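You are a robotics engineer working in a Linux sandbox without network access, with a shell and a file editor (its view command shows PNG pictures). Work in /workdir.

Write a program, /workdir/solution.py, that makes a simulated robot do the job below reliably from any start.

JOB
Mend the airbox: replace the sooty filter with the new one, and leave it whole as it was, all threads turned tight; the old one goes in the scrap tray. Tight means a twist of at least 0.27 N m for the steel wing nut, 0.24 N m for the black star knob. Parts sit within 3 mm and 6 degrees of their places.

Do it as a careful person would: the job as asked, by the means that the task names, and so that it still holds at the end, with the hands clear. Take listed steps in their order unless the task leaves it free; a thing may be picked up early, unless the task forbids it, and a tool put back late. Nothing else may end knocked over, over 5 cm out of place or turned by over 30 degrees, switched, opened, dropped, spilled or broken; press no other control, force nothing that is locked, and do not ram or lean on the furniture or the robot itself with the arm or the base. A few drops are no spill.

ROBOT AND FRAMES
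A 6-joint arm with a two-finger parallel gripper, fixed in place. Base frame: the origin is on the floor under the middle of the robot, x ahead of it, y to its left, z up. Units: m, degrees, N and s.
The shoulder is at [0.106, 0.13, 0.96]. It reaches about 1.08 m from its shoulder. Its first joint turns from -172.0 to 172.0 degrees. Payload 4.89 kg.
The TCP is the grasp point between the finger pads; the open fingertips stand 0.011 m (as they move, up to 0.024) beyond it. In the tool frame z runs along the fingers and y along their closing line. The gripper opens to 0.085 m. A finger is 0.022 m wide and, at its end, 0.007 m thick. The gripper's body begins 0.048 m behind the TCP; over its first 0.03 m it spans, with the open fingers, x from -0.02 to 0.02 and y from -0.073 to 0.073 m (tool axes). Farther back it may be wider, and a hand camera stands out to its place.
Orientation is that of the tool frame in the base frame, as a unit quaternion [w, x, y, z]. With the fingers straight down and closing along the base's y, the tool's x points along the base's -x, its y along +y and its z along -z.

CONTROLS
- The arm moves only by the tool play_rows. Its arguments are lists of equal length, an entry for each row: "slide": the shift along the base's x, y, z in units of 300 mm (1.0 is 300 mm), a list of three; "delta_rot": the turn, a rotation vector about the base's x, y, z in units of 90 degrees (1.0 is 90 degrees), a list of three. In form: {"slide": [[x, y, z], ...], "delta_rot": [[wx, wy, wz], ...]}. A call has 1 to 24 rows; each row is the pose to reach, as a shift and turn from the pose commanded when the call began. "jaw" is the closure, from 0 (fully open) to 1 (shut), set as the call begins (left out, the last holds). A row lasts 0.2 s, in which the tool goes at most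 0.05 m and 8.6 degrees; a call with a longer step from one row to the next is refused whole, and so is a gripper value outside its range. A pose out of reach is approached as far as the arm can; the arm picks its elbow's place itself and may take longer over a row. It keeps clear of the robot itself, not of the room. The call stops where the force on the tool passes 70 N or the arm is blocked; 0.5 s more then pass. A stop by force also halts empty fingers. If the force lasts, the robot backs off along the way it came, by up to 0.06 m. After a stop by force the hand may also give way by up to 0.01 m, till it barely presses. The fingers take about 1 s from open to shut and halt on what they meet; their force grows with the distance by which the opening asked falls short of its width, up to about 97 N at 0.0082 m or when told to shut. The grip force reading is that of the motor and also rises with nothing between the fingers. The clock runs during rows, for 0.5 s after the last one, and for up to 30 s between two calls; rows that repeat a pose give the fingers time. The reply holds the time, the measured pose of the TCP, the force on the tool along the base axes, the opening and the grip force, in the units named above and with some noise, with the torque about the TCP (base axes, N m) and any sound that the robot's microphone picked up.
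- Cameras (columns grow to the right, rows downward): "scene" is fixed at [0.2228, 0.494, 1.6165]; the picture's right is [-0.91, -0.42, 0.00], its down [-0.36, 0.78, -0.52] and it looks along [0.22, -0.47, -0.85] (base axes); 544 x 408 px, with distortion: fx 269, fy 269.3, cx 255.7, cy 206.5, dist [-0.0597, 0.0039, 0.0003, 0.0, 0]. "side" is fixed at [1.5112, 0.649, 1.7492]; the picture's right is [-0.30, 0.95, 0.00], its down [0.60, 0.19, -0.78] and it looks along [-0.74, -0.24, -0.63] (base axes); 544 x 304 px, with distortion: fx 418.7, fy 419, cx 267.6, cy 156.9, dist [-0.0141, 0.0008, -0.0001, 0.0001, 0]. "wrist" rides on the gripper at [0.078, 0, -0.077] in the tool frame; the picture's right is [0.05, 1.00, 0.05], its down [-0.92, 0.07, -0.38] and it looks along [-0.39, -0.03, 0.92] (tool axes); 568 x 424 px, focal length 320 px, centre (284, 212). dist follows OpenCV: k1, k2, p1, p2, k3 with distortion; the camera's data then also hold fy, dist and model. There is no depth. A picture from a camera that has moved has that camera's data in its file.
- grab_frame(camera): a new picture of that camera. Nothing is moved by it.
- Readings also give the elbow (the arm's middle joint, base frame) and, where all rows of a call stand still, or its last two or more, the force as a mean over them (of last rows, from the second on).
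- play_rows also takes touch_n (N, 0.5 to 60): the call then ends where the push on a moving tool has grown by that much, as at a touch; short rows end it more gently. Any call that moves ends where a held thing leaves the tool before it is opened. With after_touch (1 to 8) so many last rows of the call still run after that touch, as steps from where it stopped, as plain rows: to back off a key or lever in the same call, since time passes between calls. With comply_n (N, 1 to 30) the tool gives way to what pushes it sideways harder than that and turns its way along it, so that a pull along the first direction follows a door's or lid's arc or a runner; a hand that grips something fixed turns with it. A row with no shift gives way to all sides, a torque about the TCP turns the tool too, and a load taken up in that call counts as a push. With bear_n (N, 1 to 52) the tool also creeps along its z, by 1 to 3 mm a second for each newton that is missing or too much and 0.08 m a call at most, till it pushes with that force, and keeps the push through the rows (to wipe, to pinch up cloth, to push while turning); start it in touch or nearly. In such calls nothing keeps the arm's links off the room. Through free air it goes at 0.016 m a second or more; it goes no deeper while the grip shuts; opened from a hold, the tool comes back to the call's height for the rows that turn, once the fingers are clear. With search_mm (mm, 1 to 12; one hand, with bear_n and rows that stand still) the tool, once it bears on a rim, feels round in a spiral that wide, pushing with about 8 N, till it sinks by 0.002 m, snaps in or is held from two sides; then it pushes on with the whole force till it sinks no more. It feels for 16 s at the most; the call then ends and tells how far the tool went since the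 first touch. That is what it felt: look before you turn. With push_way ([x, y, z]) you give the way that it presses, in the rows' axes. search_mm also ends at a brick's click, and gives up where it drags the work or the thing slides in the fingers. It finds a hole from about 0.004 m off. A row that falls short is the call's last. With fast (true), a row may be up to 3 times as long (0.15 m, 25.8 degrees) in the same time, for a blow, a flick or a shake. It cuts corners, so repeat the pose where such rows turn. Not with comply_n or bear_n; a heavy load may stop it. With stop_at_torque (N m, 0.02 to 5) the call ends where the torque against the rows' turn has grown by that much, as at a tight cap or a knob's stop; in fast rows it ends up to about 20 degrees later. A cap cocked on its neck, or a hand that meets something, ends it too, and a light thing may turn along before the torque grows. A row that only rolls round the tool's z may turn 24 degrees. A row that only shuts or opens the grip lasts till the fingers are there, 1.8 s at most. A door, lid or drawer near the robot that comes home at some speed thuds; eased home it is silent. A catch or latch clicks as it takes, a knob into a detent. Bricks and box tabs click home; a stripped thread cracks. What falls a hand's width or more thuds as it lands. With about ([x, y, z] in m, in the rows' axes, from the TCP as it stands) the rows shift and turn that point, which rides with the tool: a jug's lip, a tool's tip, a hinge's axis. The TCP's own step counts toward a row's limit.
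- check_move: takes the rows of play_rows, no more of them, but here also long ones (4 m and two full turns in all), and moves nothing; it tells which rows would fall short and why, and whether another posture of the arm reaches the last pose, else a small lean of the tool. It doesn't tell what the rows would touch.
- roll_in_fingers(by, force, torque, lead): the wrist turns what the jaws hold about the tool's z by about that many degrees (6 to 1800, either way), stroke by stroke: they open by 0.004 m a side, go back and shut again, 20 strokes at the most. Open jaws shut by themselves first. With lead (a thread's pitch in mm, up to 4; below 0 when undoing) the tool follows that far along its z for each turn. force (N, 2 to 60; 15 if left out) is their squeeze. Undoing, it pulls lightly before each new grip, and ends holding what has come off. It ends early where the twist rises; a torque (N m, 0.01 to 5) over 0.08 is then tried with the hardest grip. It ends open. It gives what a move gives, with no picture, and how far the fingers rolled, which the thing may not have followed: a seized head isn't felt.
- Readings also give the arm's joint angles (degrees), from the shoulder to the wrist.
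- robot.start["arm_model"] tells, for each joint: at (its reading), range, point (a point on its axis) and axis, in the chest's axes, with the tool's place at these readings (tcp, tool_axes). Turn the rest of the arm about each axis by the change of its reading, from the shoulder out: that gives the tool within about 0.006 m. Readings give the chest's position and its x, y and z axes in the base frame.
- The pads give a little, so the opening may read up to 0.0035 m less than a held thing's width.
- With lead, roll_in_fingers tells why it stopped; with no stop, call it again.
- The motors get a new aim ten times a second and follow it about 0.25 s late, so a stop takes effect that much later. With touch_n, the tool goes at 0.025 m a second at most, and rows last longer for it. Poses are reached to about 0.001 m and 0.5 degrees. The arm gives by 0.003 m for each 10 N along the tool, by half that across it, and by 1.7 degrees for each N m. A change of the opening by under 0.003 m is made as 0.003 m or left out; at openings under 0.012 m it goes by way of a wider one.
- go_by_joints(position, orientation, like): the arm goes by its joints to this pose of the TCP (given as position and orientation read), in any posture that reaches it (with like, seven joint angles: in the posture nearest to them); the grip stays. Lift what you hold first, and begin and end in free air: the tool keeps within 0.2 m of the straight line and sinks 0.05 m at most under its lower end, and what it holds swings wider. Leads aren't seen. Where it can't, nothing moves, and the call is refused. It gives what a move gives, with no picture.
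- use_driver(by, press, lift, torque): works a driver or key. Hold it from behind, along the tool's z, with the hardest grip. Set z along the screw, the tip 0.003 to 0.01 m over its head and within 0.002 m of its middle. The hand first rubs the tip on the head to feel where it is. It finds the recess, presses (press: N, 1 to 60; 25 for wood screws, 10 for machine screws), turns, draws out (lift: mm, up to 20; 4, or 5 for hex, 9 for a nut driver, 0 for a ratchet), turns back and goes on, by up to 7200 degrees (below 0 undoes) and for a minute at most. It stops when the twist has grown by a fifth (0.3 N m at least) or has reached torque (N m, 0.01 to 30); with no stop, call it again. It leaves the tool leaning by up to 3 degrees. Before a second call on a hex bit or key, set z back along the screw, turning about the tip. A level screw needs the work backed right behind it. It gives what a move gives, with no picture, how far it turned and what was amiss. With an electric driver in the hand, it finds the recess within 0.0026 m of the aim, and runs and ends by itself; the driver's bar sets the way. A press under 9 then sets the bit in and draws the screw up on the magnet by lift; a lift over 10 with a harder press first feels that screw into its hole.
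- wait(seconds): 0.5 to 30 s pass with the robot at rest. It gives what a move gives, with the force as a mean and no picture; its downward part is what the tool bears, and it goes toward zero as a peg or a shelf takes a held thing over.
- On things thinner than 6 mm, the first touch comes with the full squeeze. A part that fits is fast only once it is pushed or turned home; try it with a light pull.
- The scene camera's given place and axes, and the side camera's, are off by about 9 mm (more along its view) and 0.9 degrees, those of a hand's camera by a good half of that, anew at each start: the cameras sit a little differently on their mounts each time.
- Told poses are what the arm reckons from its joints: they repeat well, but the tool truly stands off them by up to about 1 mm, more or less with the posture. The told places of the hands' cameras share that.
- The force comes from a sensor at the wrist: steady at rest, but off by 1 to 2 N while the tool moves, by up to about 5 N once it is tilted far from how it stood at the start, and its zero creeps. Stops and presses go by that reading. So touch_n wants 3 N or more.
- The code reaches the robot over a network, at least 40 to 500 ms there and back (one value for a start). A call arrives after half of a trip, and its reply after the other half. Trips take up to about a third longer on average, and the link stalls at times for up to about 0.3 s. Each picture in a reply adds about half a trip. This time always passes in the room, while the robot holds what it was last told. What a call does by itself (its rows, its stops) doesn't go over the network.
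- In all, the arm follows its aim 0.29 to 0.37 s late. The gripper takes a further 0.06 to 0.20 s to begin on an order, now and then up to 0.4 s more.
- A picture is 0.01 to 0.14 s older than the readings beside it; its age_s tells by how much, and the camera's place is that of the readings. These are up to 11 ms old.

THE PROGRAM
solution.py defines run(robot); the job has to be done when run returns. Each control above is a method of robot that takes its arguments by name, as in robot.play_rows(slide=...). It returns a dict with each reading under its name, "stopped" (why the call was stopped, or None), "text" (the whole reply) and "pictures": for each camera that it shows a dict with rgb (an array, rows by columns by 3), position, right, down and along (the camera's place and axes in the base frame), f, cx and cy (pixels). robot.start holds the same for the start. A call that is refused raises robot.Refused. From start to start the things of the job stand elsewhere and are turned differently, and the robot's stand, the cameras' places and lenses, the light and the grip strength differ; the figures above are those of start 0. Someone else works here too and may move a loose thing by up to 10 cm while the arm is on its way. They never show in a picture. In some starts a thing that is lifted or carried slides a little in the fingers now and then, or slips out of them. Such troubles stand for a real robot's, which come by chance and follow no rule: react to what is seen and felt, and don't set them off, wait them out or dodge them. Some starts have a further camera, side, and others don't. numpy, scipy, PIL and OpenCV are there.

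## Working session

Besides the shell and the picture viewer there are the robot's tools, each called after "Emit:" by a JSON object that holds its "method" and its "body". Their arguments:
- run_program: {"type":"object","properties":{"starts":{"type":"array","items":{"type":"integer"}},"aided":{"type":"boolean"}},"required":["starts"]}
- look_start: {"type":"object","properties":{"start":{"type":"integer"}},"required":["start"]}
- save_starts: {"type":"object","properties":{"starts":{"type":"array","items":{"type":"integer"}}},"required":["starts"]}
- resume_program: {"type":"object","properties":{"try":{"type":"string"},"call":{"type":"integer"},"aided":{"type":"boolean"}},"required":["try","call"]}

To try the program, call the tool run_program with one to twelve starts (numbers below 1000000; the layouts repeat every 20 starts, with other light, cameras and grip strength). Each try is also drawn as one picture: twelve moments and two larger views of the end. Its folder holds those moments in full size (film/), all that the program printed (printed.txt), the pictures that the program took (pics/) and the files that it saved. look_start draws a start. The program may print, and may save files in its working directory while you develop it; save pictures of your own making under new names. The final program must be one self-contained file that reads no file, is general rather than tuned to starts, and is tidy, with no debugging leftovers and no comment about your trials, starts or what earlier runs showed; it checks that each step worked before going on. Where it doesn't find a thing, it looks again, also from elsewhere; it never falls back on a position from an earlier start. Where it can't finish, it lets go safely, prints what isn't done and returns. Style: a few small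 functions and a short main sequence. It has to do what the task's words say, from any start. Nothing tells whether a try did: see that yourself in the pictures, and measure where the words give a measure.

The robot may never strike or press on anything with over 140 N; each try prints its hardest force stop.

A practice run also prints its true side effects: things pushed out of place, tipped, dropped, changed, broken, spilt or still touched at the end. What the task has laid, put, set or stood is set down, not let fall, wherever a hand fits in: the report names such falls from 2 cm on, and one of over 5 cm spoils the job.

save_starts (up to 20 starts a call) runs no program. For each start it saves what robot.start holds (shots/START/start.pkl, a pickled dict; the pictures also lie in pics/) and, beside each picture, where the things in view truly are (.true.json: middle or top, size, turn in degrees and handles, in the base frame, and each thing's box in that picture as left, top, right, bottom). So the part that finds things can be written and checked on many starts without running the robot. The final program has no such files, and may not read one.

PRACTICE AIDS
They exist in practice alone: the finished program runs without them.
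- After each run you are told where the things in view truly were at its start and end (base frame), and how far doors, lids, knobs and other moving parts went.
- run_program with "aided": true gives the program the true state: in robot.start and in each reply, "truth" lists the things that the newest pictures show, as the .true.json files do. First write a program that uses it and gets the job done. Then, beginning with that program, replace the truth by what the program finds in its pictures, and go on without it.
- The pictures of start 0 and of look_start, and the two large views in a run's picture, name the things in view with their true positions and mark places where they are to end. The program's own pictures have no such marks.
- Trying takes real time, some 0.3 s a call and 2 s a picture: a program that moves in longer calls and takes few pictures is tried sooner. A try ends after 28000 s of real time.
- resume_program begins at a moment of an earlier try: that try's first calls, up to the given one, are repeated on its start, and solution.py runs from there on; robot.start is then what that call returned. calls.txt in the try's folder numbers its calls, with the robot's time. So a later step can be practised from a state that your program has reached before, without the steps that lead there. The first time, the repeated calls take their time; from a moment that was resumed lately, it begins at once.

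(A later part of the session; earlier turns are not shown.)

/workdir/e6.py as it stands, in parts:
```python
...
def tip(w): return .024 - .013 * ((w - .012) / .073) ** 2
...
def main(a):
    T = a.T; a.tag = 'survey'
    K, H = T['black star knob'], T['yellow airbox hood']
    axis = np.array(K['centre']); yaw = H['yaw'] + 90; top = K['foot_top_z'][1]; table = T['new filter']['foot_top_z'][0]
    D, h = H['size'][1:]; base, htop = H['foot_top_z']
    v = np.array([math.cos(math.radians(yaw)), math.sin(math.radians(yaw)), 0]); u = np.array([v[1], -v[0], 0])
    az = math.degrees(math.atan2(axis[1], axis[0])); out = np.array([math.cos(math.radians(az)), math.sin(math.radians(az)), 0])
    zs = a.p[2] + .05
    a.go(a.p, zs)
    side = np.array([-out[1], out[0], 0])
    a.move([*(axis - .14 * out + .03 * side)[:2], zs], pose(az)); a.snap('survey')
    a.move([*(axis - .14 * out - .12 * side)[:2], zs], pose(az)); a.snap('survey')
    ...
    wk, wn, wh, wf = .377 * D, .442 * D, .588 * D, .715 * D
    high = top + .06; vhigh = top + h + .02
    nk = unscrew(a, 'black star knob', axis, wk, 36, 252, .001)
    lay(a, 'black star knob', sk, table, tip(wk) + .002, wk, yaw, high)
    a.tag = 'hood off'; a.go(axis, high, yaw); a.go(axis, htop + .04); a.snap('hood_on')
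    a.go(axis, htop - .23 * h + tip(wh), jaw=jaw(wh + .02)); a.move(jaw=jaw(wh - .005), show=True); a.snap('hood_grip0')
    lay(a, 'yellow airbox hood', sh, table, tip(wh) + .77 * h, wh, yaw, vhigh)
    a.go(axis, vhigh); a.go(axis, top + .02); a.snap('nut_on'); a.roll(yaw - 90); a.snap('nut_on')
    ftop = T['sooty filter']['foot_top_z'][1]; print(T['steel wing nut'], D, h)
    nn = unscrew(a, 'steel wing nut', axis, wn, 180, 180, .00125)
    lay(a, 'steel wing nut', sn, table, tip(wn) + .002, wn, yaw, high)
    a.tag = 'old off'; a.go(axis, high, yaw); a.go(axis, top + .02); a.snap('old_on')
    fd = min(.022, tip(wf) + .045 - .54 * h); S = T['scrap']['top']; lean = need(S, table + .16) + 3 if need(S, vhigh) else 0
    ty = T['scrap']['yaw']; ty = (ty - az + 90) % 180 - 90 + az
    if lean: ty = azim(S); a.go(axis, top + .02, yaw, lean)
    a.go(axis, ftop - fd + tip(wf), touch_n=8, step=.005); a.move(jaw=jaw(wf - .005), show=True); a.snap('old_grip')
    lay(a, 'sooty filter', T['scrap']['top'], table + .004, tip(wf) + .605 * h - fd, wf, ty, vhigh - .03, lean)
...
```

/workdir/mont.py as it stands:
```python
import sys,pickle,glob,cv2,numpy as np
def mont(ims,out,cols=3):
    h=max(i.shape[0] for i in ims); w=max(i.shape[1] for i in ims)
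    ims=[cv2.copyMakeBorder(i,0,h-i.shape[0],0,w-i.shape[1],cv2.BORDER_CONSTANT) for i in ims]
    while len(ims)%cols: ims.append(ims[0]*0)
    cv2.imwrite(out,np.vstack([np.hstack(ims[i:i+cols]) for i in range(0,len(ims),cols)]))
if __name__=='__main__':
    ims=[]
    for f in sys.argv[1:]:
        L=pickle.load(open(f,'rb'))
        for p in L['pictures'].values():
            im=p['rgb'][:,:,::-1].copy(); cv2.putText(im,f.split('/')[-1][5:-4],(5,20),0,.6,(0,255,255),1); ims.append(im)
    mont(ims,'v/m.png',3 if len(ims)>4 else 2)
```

```bash
cd /workdir
for s in 1 2 6 13 18 19; do echo == $s; grep -E "FREE|TIGHT steel|SEAT.* steel|MOVED|short|inhand.*(filter|nut)|^new on|'new filter'" runs/013_start$s/printed.txt | sed 's/steel wing nut/nut/g; s/new filter/new/g; s/sooty filter/old/g; s/   inhand//; s/stopped in row.*/STOP/' | cut -c1-150 | awk 'NR==FNR' | if [ $s -gt 2 ]; then grep -E "FREE|TIGHT|SEAT|MOVED|short|new on"; else cat; fi; done; grep "screw steel" runs/013_start1/printed.txt | tail -2 | cut -c1-120
```

```text
== 1
FREE black star knob 1486.8 [0.875, 0.892] [0.867, 0.884]
FREE nut 1609.0 [0.842, 0.858] [0.834, 0.85]
 lay nut nut [-0.2  0.  17.2] tilt 0 dyaw -91 0.0336 32.6
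 lay nut nut [-0.5  0.6 18.2] tilt 0 dyaw -91 0.0336 32.3
 lay old old [ 2.6  0.2 23.1] tilt 0 dyaw -90 0.054 18.7
 lay old old [ 2.3  1.2 23.7] tilt 0 dyaw -90 0.054 18.8
 pick new new [-0.3 -0.2 23. ] tilt 0 dyaw -204 0.0536 19.2
 pick new new [-0.1 -0.5 23. ] tilt 0 dyaw -204 0.0536 18.9
 new on new [-0.2 -0.4 23.3] tilt 0 dyaw -204 0.0536 18.3
new on 310.2 [0.5553, 0.468, 0.8372] F [-0.6, 0.5, -0.9] M [-0.04, -0.1, 0.02] 0.0536 19.1  
new on 311.4 [0.5551, 0.4677, 0.8322] F [-0.6, -0.2, -0.4] M [0.0, -0.08, 0.02] 0.0536 18.6 STOP
{'name': 'new', 'centre': [0.555, 0.468, 0.809], 'size': [0.054, 0.054, 0.049], 'yaw': -71.0, 'tilt': 0, 'foot_top_z': [0.784, 0.834]}
 pick nut nut [ 0.1 -0.2 16.4] tilt 0 dyaw -91 0.0336 18.7
 pick nut nut [ 0.4 -0.1 16.3] tilt 0 dyaw -91 0.0336 18.7
 nut on nut [ 0.4  0.2 16. ] tilt 0 dyaw -91 0.0336 19.5
SEAT nut 0.0069
TIGHT nut 0.02 0.0 0.0336: 0.07 0.12 0.09 0.21 0.2 0.31 0.29 0.35 0.29 0.2 0.26 0.21 0.32 0.32 0.23 0.18 0.21 0.15 0.13 0.07 0.04 -0.02 -0.07 0.0 0.01
== 2
FREE black star knob 1485.1 [0.75, 0.766] [0.744, 0.759]
FREE nut 2175.2 [0.724, 0.739] [0.715, 0.729]
 lay nut nut [-2.3 -0.5 18.5] tilt 1 dyaw -272 0.0343 96.5
 lay nut nut [-1.6  0.3 18.6] tilt 1 dyaw -272 0.0343 96.7
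 lay old old [-0.2  0.  18.3] tilt 0 dyaw -90 0.0547 32.2
 lay old old [ 1.3  1.4 18.7] tilt 0 dyaw -90 0.0547 32.4
 pick new new [ 0.2  0.1 19.8] tilt 0 dyaw -268 0.0547 32.9
 pick new new [ 0.9 -0.2 19.3] tilt 0 dyaw -268 0.0547 33.0
 new on new [ 0.8  0.1 19.9] tilt 0 dyaw -268 0.0547 32.7
new on 341.8 [0.3977, 0.4727, 0.712] F [-0.4, -0.2, 0.6] M [0.0, -0.06, 0.01] 0.0547 32.7 STOP
{'name': 'new', 'centre': [0.398, 0.472, 0.693], 'size': [0.055, 0.055, 0.043], 'yaw': -139.0, 'tilt': 0, 'foot_top_z': [0.671, 0.714]}
 pick nut nut [ 0.   0.6 17.4] tilt 0 dyaw -272 0.0343 34.0
 pick nut nut [-0.2 -0.4 16.7] tilt 0 dyaw -272 0.0343 34.0
 nut on nut [-0.8 -0.3 17.5] tilt 0 dyaw -272 0.0343 34.5
SEAT nut 0.0097
TIGHT nut 0.03 0.15 0.0332: 0.17 0.22 0.07 -0.06 0.31 -0.03 0.3 0.39 0.0325
== 6
FREE black star knob 1747.2 [0.743, 0.76] [0.736, 0.753]
FREE nut 1844.6 [0.716, 0.731] [0.707, 0.722]
 new on new [ 2.5  0.9 19.2] tilt 0 dyaw -103 0.0564 22.6
new on 382.4 [0.4058, 0.6532, 0.7153] F [-0.2, -1.1, -0.9] M [0.07, -0.04, -0.02] 0.0564 22.8 STOP
SEAT nut 0.0096
TIGHT nut -0.01 0.11 0.0359: 0.14 0.17 0.21 0.24 0.28 0.28 0.34 0.39 0.0359
  MOVED yellow airbox hood [0.498, 0.513, 0.643] {'name': 'yellow airbox hood', 'centre': [0.439, 0.523, 0.643], 'size': [0.082, 0.082, 0.077], 'yaw':
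== 13
FREE black star knob 1509.2 [0.856, 0.872] [0.849, 0.865]
FREE nut 1339.3 [0.826, 0.841] [0.82, 0.834]
 new on new [-0.7  0.4 20.6] tilt 0 dyaw -278 0.0509 57.8
new on 301.9 [0.5063, 0.441, 0.8174] F [-0.4, -0.1, 0.7] M [0.01, -0.07, 0.04] 0.0509 57.5 STOP
SEAT nut 0.0072
TIGHT nut 0.02 0.14 0.0319: 0.18 0.18 0.21 0.15 0.18 0.26 0.13 0.37 0.27 0.32 0.44 0.0319
== 18
FREE black star knob 1234.3 [0.894, 0.914] [0.887, 0.906]
FREE nut 1975.3 [0.859, 0.878] [0.849, 0.867]
 new on new [-0.1  0.4 34.1] tilt 0 dyaw -151 0.0648 25.6
new on 403.0 [0.4341, 0.4159, 0.869] F [-0.8, -0.8, 0.4] M [0.09, -0.11, 0.01] 0.0648 25.4  
new on 404.9 [0.4343, 0.4158, 0.8542] F [-0.1, -0.7, 0.4] M [0.1, -0.04, 0.02] 0.0648 25.2 STOP
SEAT nut 0.0095
TIGHT nut 0.01 0.11 0.0399: 0.15 0.21 0.25 0.25 0.27 0.3 0.43 0.0399
== 19
FREE black star knob 1499.1 [1.009, 1.03] [1.002, 1.023]
FREE nut 2517.9 [0.976, 0.995] [0.962, 0.982]
 new on new [-0.1  0.  39.5] tilt 0 dyaw -304 0.0591 23.7
new on 455.4 [0.4117, 0.4465, 0.9949] F [0.3, 1.1, -0.6] M [-0.16, 0.04, 0.02] 0.0591 23.0  
new on 457.8 [0.4121, 0.4464, 0.9712] F [0.8, 2.0, 0.4] M [-0.25, 0.11, 0.02] 0.0591 23.7 STOP
SEAT nut 0.0134
TIGHT nut 0.0 0.0 0.0363: 0.02 -0.07 0.04 0.2 0.29 0.24 0.46 0.0363
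screw steel wing nut 8 436.9 1620 1609 [-0.9 -0.3 -3.6] [0.01, -0.13, 0.05] 0.0336 None
screw steel wing nut 9 453.7 1775 1609 [-1.4 -0.1 -0.9] [-0.09, -0.09, -0.03] 0.0336 stopped in row 10: the torque grew 
```

```bash
cd /workdir; python3 mont.py runs/013_start1/snap_0[123]* runs/013_start6/snap_0[123]* runs/013_start18/snap_0[123]*  runs/013_start19/snap_02* runs/013_start13/snap_02* runs/013_start2/snap_02*; ls runs/013_start1 | tr '\n' ' ' | sed 's/snap_//g; s/.pkl//g'
```

```text
calls.txt film film.png log pics printed.txt 01_survey 02_survey 03_survey 04_cal 05_cal 06_cal 07_cal 08_cal 09_cal 10_knob_free 11_knob_held 12_knob_held2 13_knob_laid 14_hood_on 15_hood_grip0 16_hood_held 17_hood_held2 18_hood_laid 19_nut_on 20_nut_on 21_nut_free 22_nut_held 23_nut_held2 24_nut_laid 25_old_on 26_old_grip 27_filter_held 28_filter_held2 29_filter_laid 30_bare 31_filter_far 32_filter_near 33_filter_grip 34_filter_up 35_filter_over 36_filter_seated 37_new_on 38_nut_far 39_nut_near 40_nut_grip 41_nut_up 42_nut_over 43_nut_seated 44_nut_done 45_hood_far 46_hood_near 47_hood_grip 48_hood_up 49_hood_over 50_hood_seated 51_hood_done 52_knob_far 53_knob_near 54_knob_grip 55_knob_up 56_knob_over 57_knob_seated 58_done solution.py 
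```

View /workdir/v/m.png

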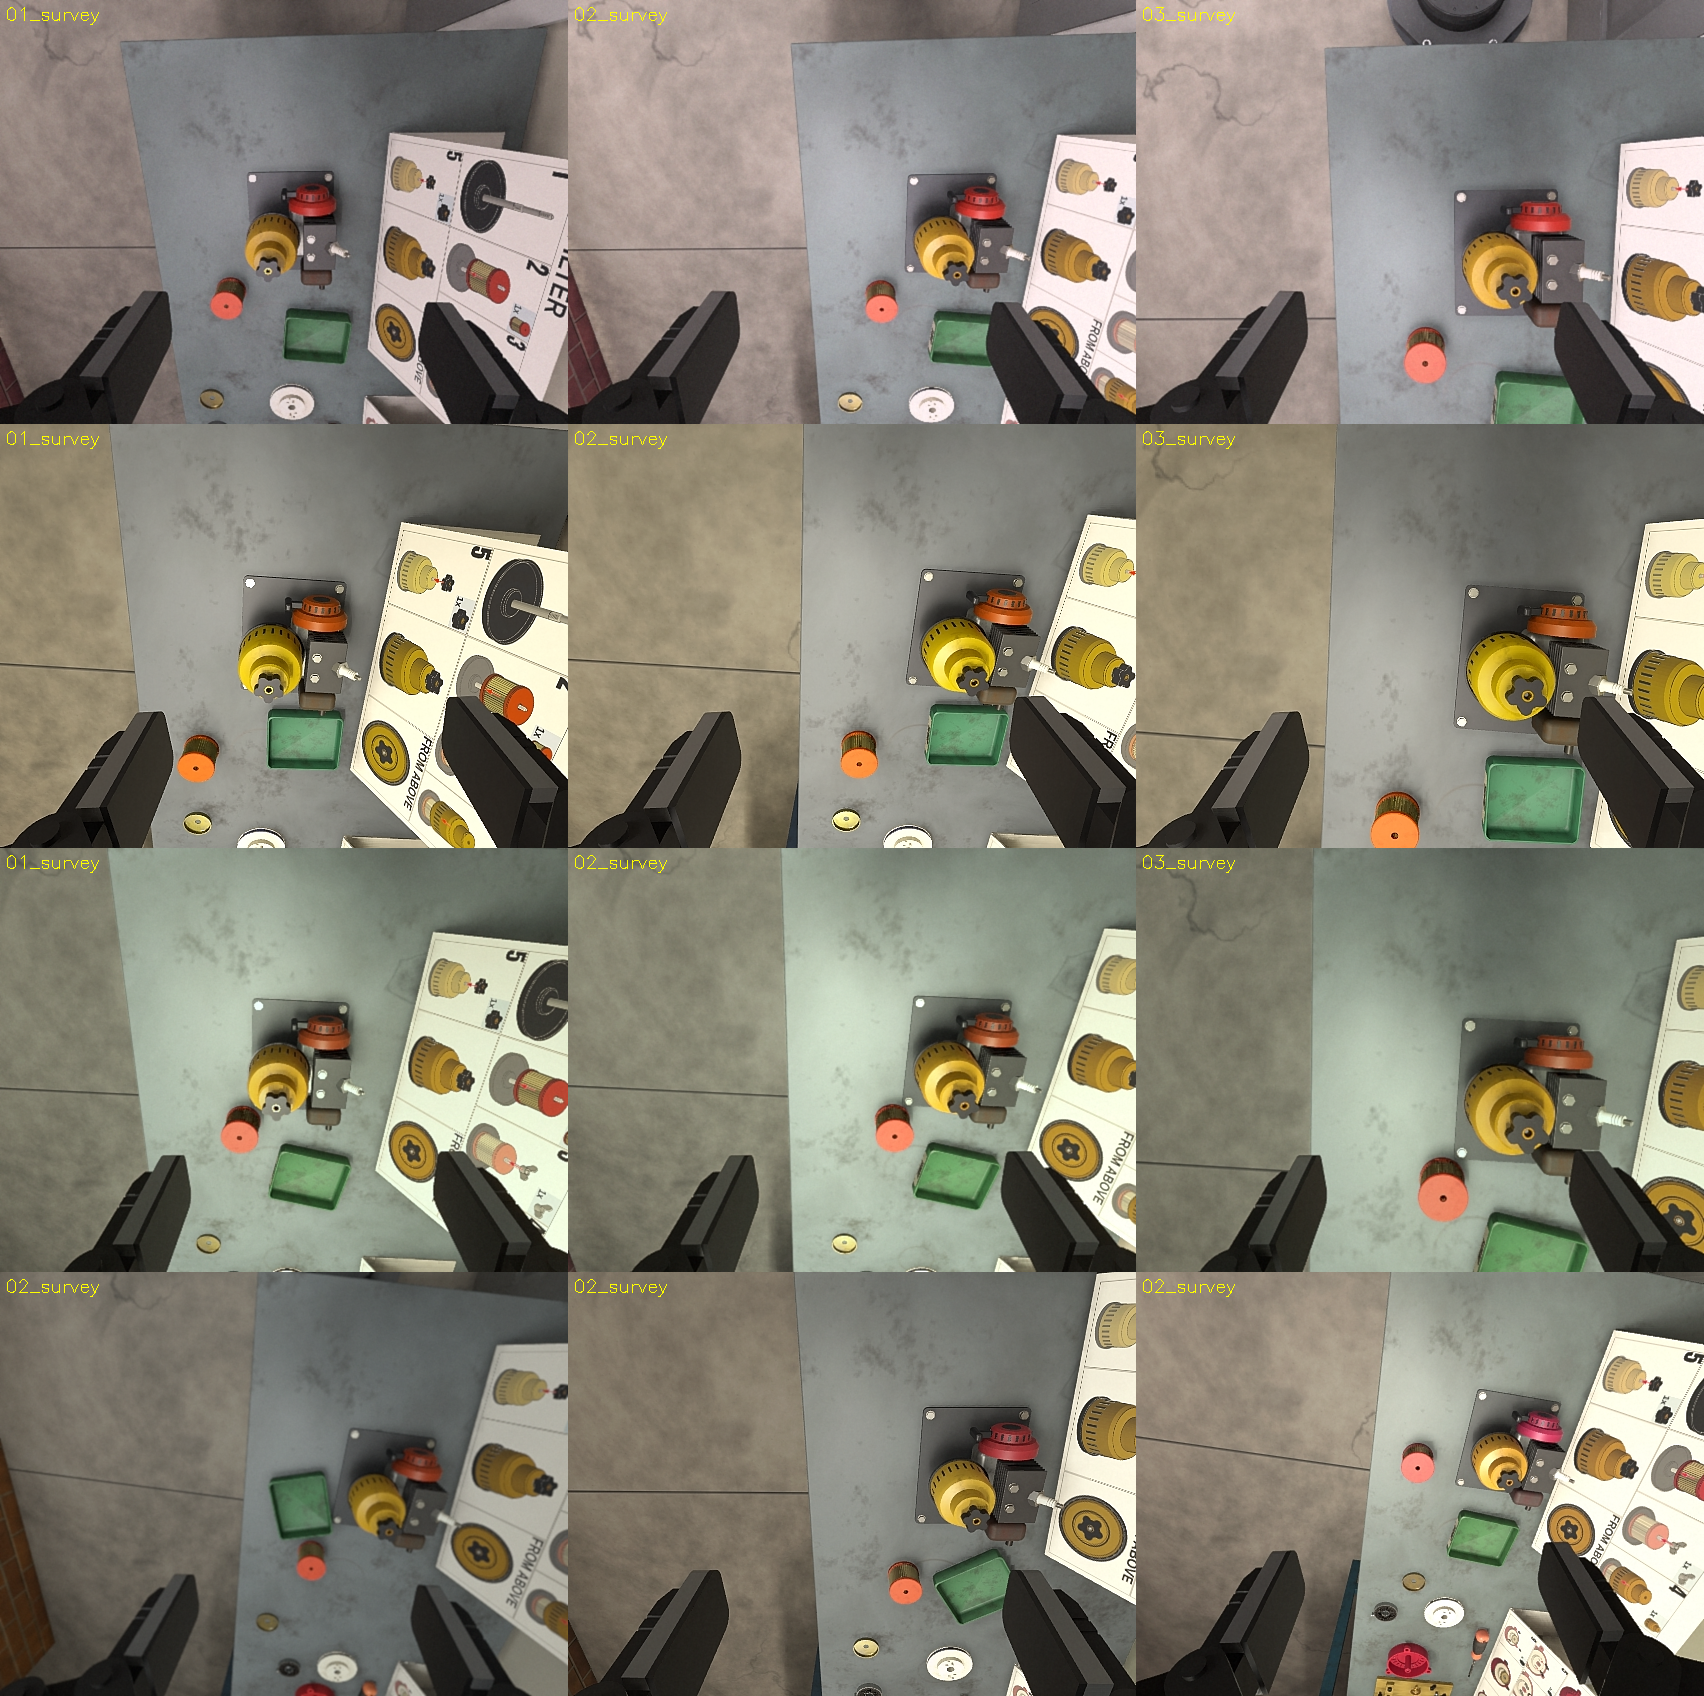

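```bash
cd /workdir; cat > crops.py <<'E'
import sys,pickle,glob,cv2,numpy as np
from mont import mont
def proj(p,X):
    d=np.array(X)-p['position']; return np.array([d@p['right'],d@p['down']])/(d@p['along'])*p['f']+[p['cx'],p['cy']]
runs=['runs/009_start0']+sorted(glob.glob('runs/013_*'))
ims=[]
for tag,name in [('05_cal','knob'),('07_cal','knob'),('knob_near','knob'),('knob_over','knob'),('nut_on','nut'),('nut_near','nut'),('nut_far','nut'),('nut_up','nut')]:
    for r in runs:
        L=pickle.load(open(sorted(glob.glob(f'{r}/snap*{tag}.pkl'))[0],'rb')); p=L['pictures']['wrist']
        t=[t for t in L['truth'] if name in t['name']][0]
        u=proj(p,t['centre'])
        ims.append(cv2.resize(cv2.getRectSubPix(p['rgb'][:,:,::-1].copy(),(130,110),tuple(u)),None,fx=1.6,fy=1.6,interpolation=cv2.INTER_CUBIC))
mont(ims,'v/m.png',7)
E
python3 crops.py
```

```text
(no output)
```

View /workdir/v/m.png

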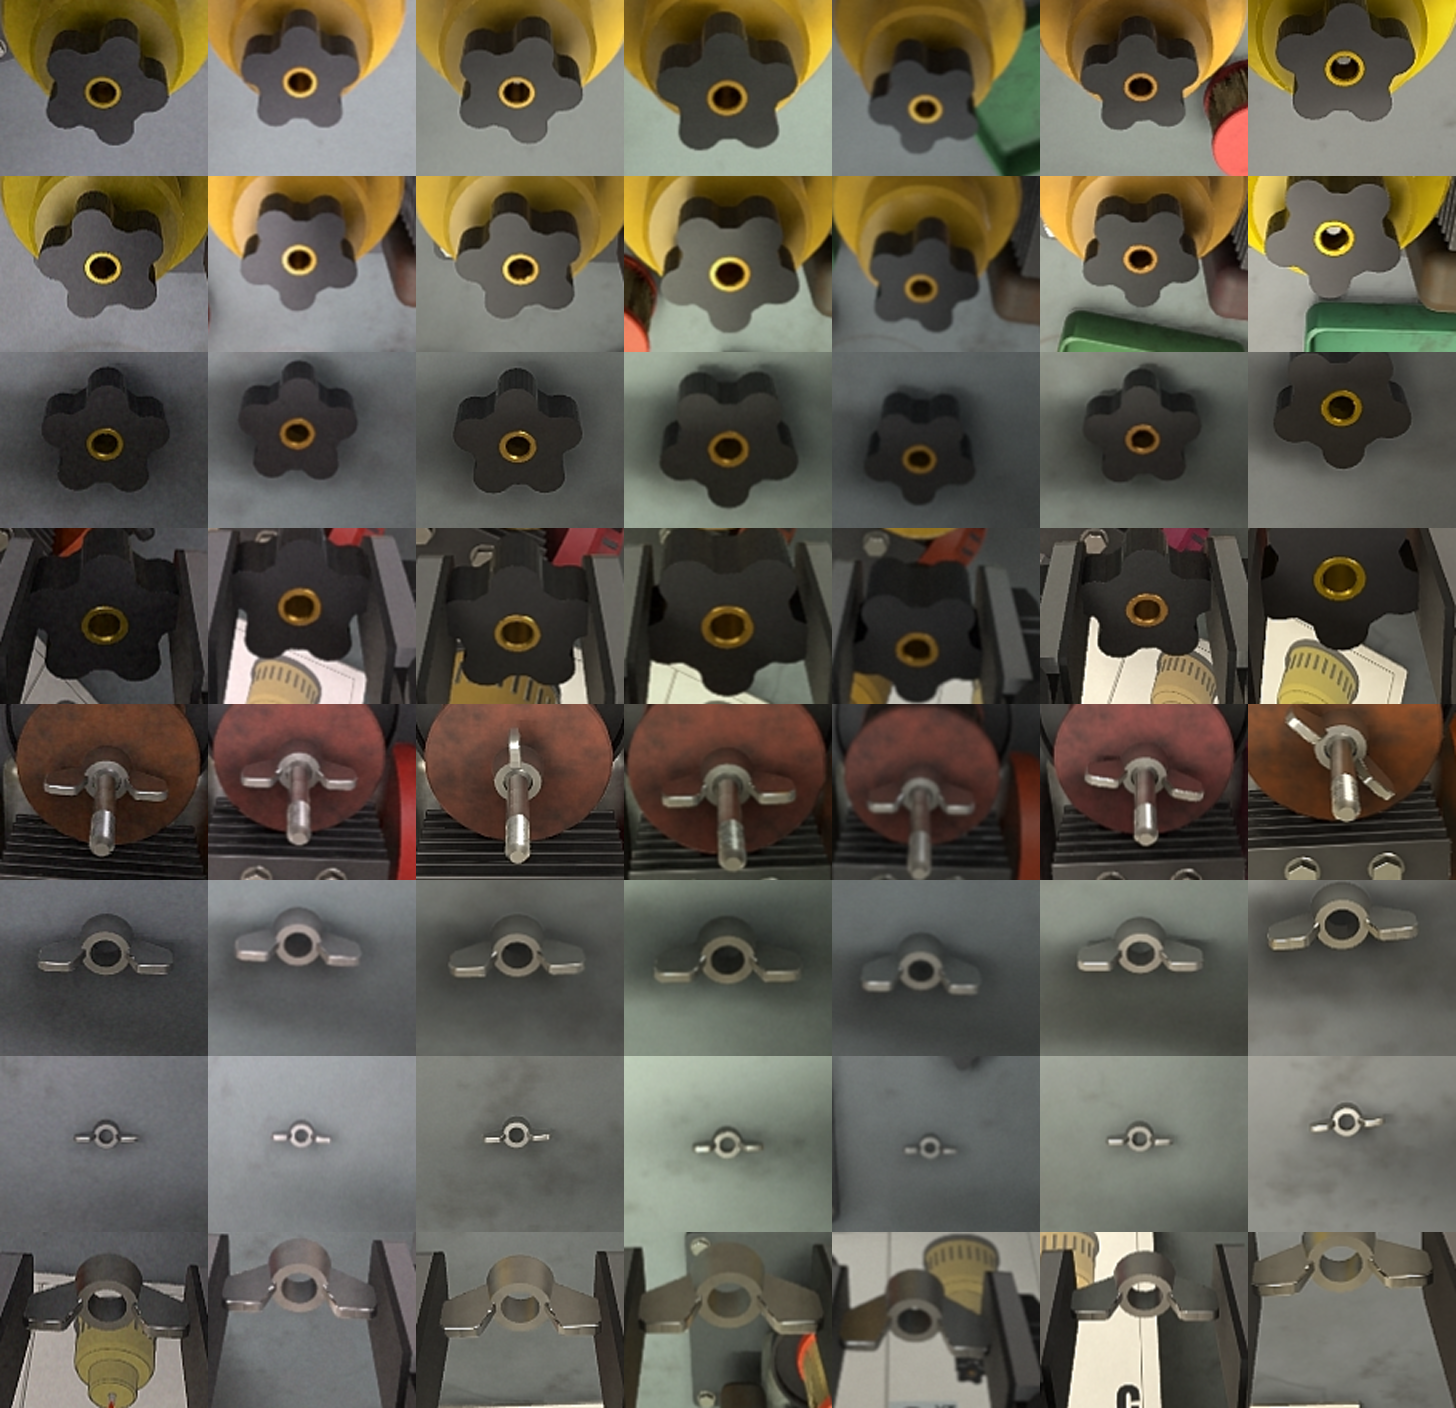

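```bash
cd /workdir; cat > p0_head.py <<'E'
"""Change the airbox filter: knob, hood, wing nut and old filter come off, then all is built up again.

Parts are found by fitting their outlines to wrist pictures; contacts and twists are felt at the wrist.
"""
import math
from dataclasses import dataclass
from itertools import product

import cv2
import numpy as np
from scipy import ndimage
from scipy.optimize import least_squares
from scipy.spatial.transform import Rotation

UP = np.array([0.0, 0.0, 1.0])


class Trouble(Exception):
    """A step that cannot be finished."""


def heading(degrees):
    angle = np.radians(degrees)
    return np.stack([np.cos(angle), np.sin(angle), 0 * angle], axis=-1)


def turn(vector):
    return Rotation.from_rotvec(np.array(vector, float), degrees=True)


def at_height(point, z):
    return np.array([point[0], point[1], z])


def apart(a, b):
    """Level distance between points."""
    return np.linalg.norm((np.asarray(a) - b)[..., :2], axis=-1)


def nearest(angle, period, to):
    """The angle, shifted by whole periods to lie nearest to another."""
    return (angle - to + period / 2) % period - period / 2 + to

E
cat > p1_view.py <<'E'

# ---------------------------------------------------------------- pictures

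class View:
    """A picture with its camera; `mount` corrects the camera's told place and axes."""

    def __init__(self, picture, mount=np.zeros(6)):
        self.picture = picture
        self.focal, self.centre = picture["f"], np.array([picture["cx"], picture["cy"]])
        self.remount(mount)
        self.rgb = cv2.GaussianBlur(np.float32(picture["rgb"]), (0, 0), 0.7)
        self.du = cv2.Scharr(self.rgb, -1, 1, 0) / 32
        self.dv = cv2.Scharr(self.rgb, -1, 0, 1) / 32
        uu, uv, vv = (cv2.GaussianBlur((a * b).sum(2), (0, 0), 0.8)
                      for a, b in ((self.du, self.du), (self.du, self.dv), (self.dv, self.dv)))
        strength = uu + vv + 4 * np.median(uu + vv) + 6
        self.grain = np.dstack([(uu - vv) / strength, 2 * uv / strength])

    def remount(self, mount):
        axes = np.array([self.picture[key] for key in ("right", "down", "along")])
        self.eye = np.array(self.picture["position"]) + mount[:3] @ axes
        self.axes = Rotation.from_rotvec(mount[3:]).as_matrix() @ axes

    def pixels(self, points):
        seen = (points - self.eye) @ self.axes.T
        return seen[..., :2] / np.maximum(seen[..., 2:], 1e-3) * self.focal + self.centre

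    def ray(self, pixels):
        flat = (np.asarray(pixels) - self.centre) / self.focal
        return flat @ self.axes[:2] + self.axes[2]

    def on_level(self, pixels, z):
        ray = self.ray(pixels)
        return self.eye + ray * (z - self.eye[2]) / ray[..., 2:]

    def tinted(self, tint):
        """Mask of the strongly coloured pixels in a range of hues, with the colour cast taken out."""
        pale = self.rgb[self.rgb.min(2) >= 0.55 * self.rgb.max(2)].mean(0)
        hue, colour, light = cv2.split(cv2.cvtColor(self.rgb * (pale.mean() / pale), cv2.COLOR_RGB2HSV))
        first, last, least = tint
        return np.uint8(((hue - first) % 360 < last - first) & (colour > least) & (light > 35))


def sample(image, pixels, method=cv2.INTER_LINEAR):
    """Values of an image at a table of pixel positions; zero outside it."""
    return cv2.remap(image, np.float32(pixels), None, method)


@dataclass
class Pose:
    """The middle of a part's top, its lean about x and y, its turn, and the kit's width and height."""
    values: np.ndarray

    top = property(lambda self: self.values[:3])
    lean = property(lambda self: math.hypot(*self.values[3:5]))
    yaw = property(lambda self: self.values[5])
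    size = property(lambda self: self.values[6:])
    rotation = property(lambda self: turn([*self.values[3:5], 0]) * turn(self.yaw * UP))

    def moved(self, top, rotation=None):
        """The same part with its top elsewhere and, if given, in another attitude."""
        rotation = self.rotation if rotation is None else rotation
        lean = Rotation.align_vectors([rotation.apply(UP)], [UP])[0]
        yaw = (lean.inv() * rotation).as_rotvec(degrees=True)[2]
        return Pose(np.r_[top, lean.as_rotvec(degrees=True)[:2], yaw, self.size])

    def upright(self, top=None, yaw=None):
        return self.moved(self.top if top is None else top, turn((self.yaw if yaw is None else yaw) * UP))


def placed(outline, pose):
    """An outline's points and tangents in the base frame."""
    scaled = outline[:, :2] * pose.size[[0, 0, 1]] @ pose.rotation.as_matrix().T
    return scaled[:, 0] + pose.top, scaled[:, 1]


def facing(view, outline, pose):
    """The stretch of an outline that faces the camera, with its points and its normals in the picture."""
    points, tangents = placed(outline, pose)
    shown = np.sum(pose.rotation.apply(outline[:, 2]) * (view.eye - points), axis=1) > 0
    along = (view.pixels(points + 0.01 * tangents) - view.pixels(points))[shown]
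    normals = along[:, ::-1] * [1, -1] / (np.linalg.norm(along, axis=1, keepdims=True) + 1e-12)
    return outline[shown], points[shown], normals


def agreement(views, outline, pose, shifts=np.zeros((1, 3))):
    """How well the pictures' edges run along the outline, from about 0 to 1, for each shift of the part."""
    scores = []
    for view in views:
        _, points, normals = facing(view, outline, pose)
        grain = np.c_[normals[:, 0] ** 2 - normals[:, 1] ** 2, 2 * normals.prod(1)] / len(points)
        scores.append(np.concatenate([
            np.einsum("spk,pk->s", sample(view.grain, view.pixels(points + some[:, None])), grain)
            for some in np.array_split(shifts, 1 + len(shifts) // 4000)]))
    return np.mean(scores, axis=0)


def edges_near(view, outline, pose, span):
    """For each facing point of the outline, the clearest edge within `span` pixels across it."""
    outline, points, normals = facing(view, outline, pose)
    steps = np.arange(-span, span + 0.1, 0.2)
    across = view.pixels(points)[:, None] + steps[:, None] * normals[:, None]
    slope = np.linalg.norm(sample(view.du, across, cv2.INTER_CUBIC) * normals[:, None, :1]
                           + sample(view.dv, across, cv2.INTER_CUBIC) * normals[:, None, 1:], axis=2)
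    peaks = slope * (slope >= ndimage.maximum_filter1d(slope, 5, mode="constant", cval=1e9))
    best = np.argmax(peaks * np.exp(-1.5 * (steps / span) ** 2), axis=1)
    rows = np.arange(len(best))
    return outline, across[rows, best], normals * np.minimum(peaks[rows, best] / 8, 1)[:, None]


def fit(views, outline, pose, doubt):
    """Refine a pose on the pictures' edges; `doubt` tells how far each of its values may be off."""
    doubt, guess = np.array(doubt, float), pose.values
    change = np.zeros(len(guess))
    for span in (4, 3, 2, 2):
        found = [edges_near(view, outline, pose, span) for view in views]

        def misfit(trial):
            tried = Pose(guess + doubt * trial)
            return np.concatenate([trial * 0.5] + [
                np.sum((view.pixels(placed(shown, tried)[0]) - edges) * normals, axis=1)
                for view, (shown, edges, normals) in zip(views, found)])

        change = least_squares(misfit, change, loss="cauchy", f_scale=span / 4, max_nfev=12).x
        pose = Pose(guess + doubt * change)
    return pose


def grid(reach, step, axes=np.eye(3)[:2]):
    """Shifts on a square grid in the plane of two axes."""
    line = np.arange(-reach, reach + step / 2, step)
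    return np.stack(np.meshgrid(line, line), axis=-1) @ axes


def curve(points, faces=UP):
    """Outline samples (point, tangent, side from which it shows) between consecutive points."""
    points = np.asarray(points, float)
    faces = np.broadcast_to(faces, points.shape)
    return np.stack([(points[1:] + points[:-1]) / 2, np.diff(points, axis=0), faces[1:] + faces[:-1]], axis=1)


def circle(radius, depth, count, rise=None):
    """A level circle below a part's top; with `rise`, only its side towards the camera shows."""
    out = heading(np.linspace(0, 360, count + 1))
    return curve(radius * out - depth * UP, UP if rise is None else out + rise * UP)

E
cat > dev.py <<'E'
import pickle,glob,sys
from mont import mont
for _f in sorted(glob.glob('/workdir/p[0-9]_*.py')): exec(open(_f).read())
RUNS=['runs/009_start0']+sorted(glob.glob('runs/013_*'))
def load(r,tag): return [pickle.load(open(f,'rb')) for f in sorted(glob.glob(f'{r}/snap*{tag}.pkl'))]
def thing(L,name): return [t for t in L['truth'] if name in t['name']][0]
def draw(view,outline,pose,half=70,k=3,pts=True):
    c=view.pixels(placed(outline,pose)[0]); c=np.round((c.max(0)+c.min(0))/2)
    im=cv2.resize(cv2.getRectSubPix(view.picture['rgb'][:,:,::-1].copy(),(2*half+1,2*half+1),tuple(c)),None,fx=k,fy=k,interpolation=cv2.INTER_CUBIC)
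    if pts:
        for p in view.pixels(facing(view,outline,pose)[1]): cv2.circle(im,tuple(np.int32(((p-c+half+.5)*k-.5)*16)),16,(255,255,0),-1,cv2.LINE_AA,4)
    return im
np.set_printoptions(suppress=True,linewidth=200,precision=2)
E
cat > t1.py <<'E'
from dev import *
RING=np.concatenate([circle(.06,0,24),circle(.039,0,12)])
M={}; ims=[]
for r in RUNS:
    Ls=load(r,'cal'); K=thing(Ls[0],'knob'); Hd=thing(Ls[0],'hood'); D,H=Hd['size'][1:]
    top=np.r_[K['centre'][:2],K['foot_top_z'][1]]; V=[View(L['pictures']['wrist']) for L in Ls]; px=[]
    for v in V:
        p=Pose(np.r_[top,0,0,K['yaw'],D,H]); sh=grid(.012,.0004).reshape(-1,3); s=agreement([v],RING,p,sh)
        p=fit([v],RING[:24],p.moved(top+sh[s.argmax()]),[.003,.003,0,0,0,0,.02,0]); px.append(v.pixels(p.top))
    def res(q):
        for v in V: v.remount(q[:6])
        return np.concatenate([v.pixels(q[6:])-u for v,u in zip(V,px)]+[q[:3]/.005*.2,q[3:6]/.01*.2])
    o=least_squares(res,np.r_[np.zeros(6),top],x_scale=.001); q=o.x; res(q)
    p=Pose(np.r_[q[6:],0,0,K['yaw'],D,H])
    ro=fit(V,RING[:24],p,[0,0,0,0,0,0,.02,0]).size[0]*.06/D; ri=fit(V,RING[24:],p,[0,0,0,0,0,0,.02,0]).size[0]*.039/D
    print(r,q[:3]*1000,np.degrees(q[3:6]),'err',(q[6:]-top)*1000,'res',np.abs(o.fun[:12]).reshape(-1,2).max(1),round(ro,4),round(ri,4))
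    M[r]=(q[:6],p)
    g=grid(.25*D,D/500)@turn(K['yaw']*UP).as_matrix().T+p.top
    ims.append(np.uint8(np.mean([sample(v.rgb,v.pixels(g)) for v in V[1:]],0))[:251,:251,::-1])
pickle.dump({r:(m,p.values) for r,(m,p) in M.items()},open('mounts.pkl','wb'))
# (radius, depth) maps of circle agreement
def rzmap(name,tags,own):
    acc=0
    for r in RUNS:
        m,p=M[r]; D,H=p.size
        for tag in tags:
            for L in load(r,tag):
                v=View(L['pictures']['wrist'],m); t=thing(L,name); K=thing(load(r,'04_cal')[0],'knob')
                top=at_height(p.top,t['foot_top_z'][1]+p.top[2]-K['foot_top_z'][1])
                e=v.eye-top; a0=math.degrees(math.atan2(e[1],e[0]))
                rr,zz=np.meshgrid(np.arange(0,.6,.002),np.arange(-.1,1.1,.004))
                for a in np.arange(-60,61,10):
                    P=top+rr[...,None]*D*heading(a0+a)-zz[...,None]*H*UP; u=v.pixels(P); al=v.pixels(P+1e-4*heading(a0+a+90))-u; al/=np.linalg.norm(al,axis=2,keepdims=True)
                    g=sample(v.grain,u); acc=acc-(g[...,0]*(al[...,0]**2-al[...,1]**2)+g[...,1]*2*al.prod(2))
    acc/=acc.max(); pk=(acc==ndimage.maximum_filter(acc,15))&(acc>.45)
    print(name,[(round(j*.002,3),round(i*.004-.1,3),round(float(acc[i,j]),2)) for i,j in np.argwhere(pk).tolist()])
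    return cv2.applyColorMap(np.uint8(np.clip(acc,0,1)**2*255),cv2.COLORMAP_JET)
ims+= [rzmap('hood',['cal','hood_on','hood_done'],0),rzmap('sooty',['nut_on','old_on','old_grip'],0),rzmap('nut',['nut_on','nut_done'],0)]
mont(ims,'v/m.png',5)
E
python3 t1.py
```

```text
runs/009_start0 [0.75 2.74 1.33] [ 0.35  0.33 -0.37] err [-0.1  -0.21 -0.4 ] res [0.02 0.13 0.14 0.3  0.24 0.03] 0.0578 0.0438
runs/013_start1 [ 2.17  4.65 -4.28] [ 0.37 -0.43 -0.13] err [0.34 0.19 1.42] res [0.02 0.38 0.44 0.35 0.06 0.01] 0.0586 0.0411
runs/013_start13 [0.32 1.68 0.27] [ 0.54 -0.11 -0.44] err [-0.46  0.35  0.17] res [0.03 0.18 0.19 0.4  0.31 0.07] 0.0587 0.044
runs/013_start18 [ -1.43  -1.43 -12.23] [ 0.75 -0.24  0.3 ] err [-0.31  0.1   0.18] res [0.03 0.42 0.58 0.27 0.5  0.11] 0.0589 0.043
runs/013_start19 [ 4.22 -0.24 -5.59] [-0.25  0.15  0.21] err [0.93 0.6  1.86] res [0.02 0.1  0.08 0.3  0.3  0.05] 0.0606 0.0395
runs/013_start2 [-0.52  1.   -6.74] [ 1.16 -0.35 -0.02] err [-0.13 -0.85  0.16] res [0.05 0.18 0.12 0.33 0.14 0.03] 0.0587 0.043
runs/013_start6 [ 1.57  5.63 -6.62] [ 1.35 -0.29 -0.18] err [ 1.5  -1.1  -0.49] res [0.06 0.15 0.21 0.43 0.52 0.1 ] 0.0576 0.0436
hood [(0.204, -0.064, 0.54), (0.282, 0.036, 0.91), (0.266, 0.084, 0.89), (0.29, 0.3, 0.9), (0.442, 0.34, 1.0), (0.478, 0.384, 0.62), (0.49, 0.548, 0.72), (0.52, 0.852, 0.94), (0.498, 1.004, 0.92)]
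sooty [(0.358, 0.024, 0.96), (0.036, 0.028, 0.51), (0.348, 0.092, 0.92), (0.514, 0.564, 1.0), (0.35, 0.616, 0.91)]
nut [(0.088, 0.084, 0.8), (0.36, 0.208, 1.0), (0.514, 0.756, 0.98), (0.35, 0.812, 0.94)]
```

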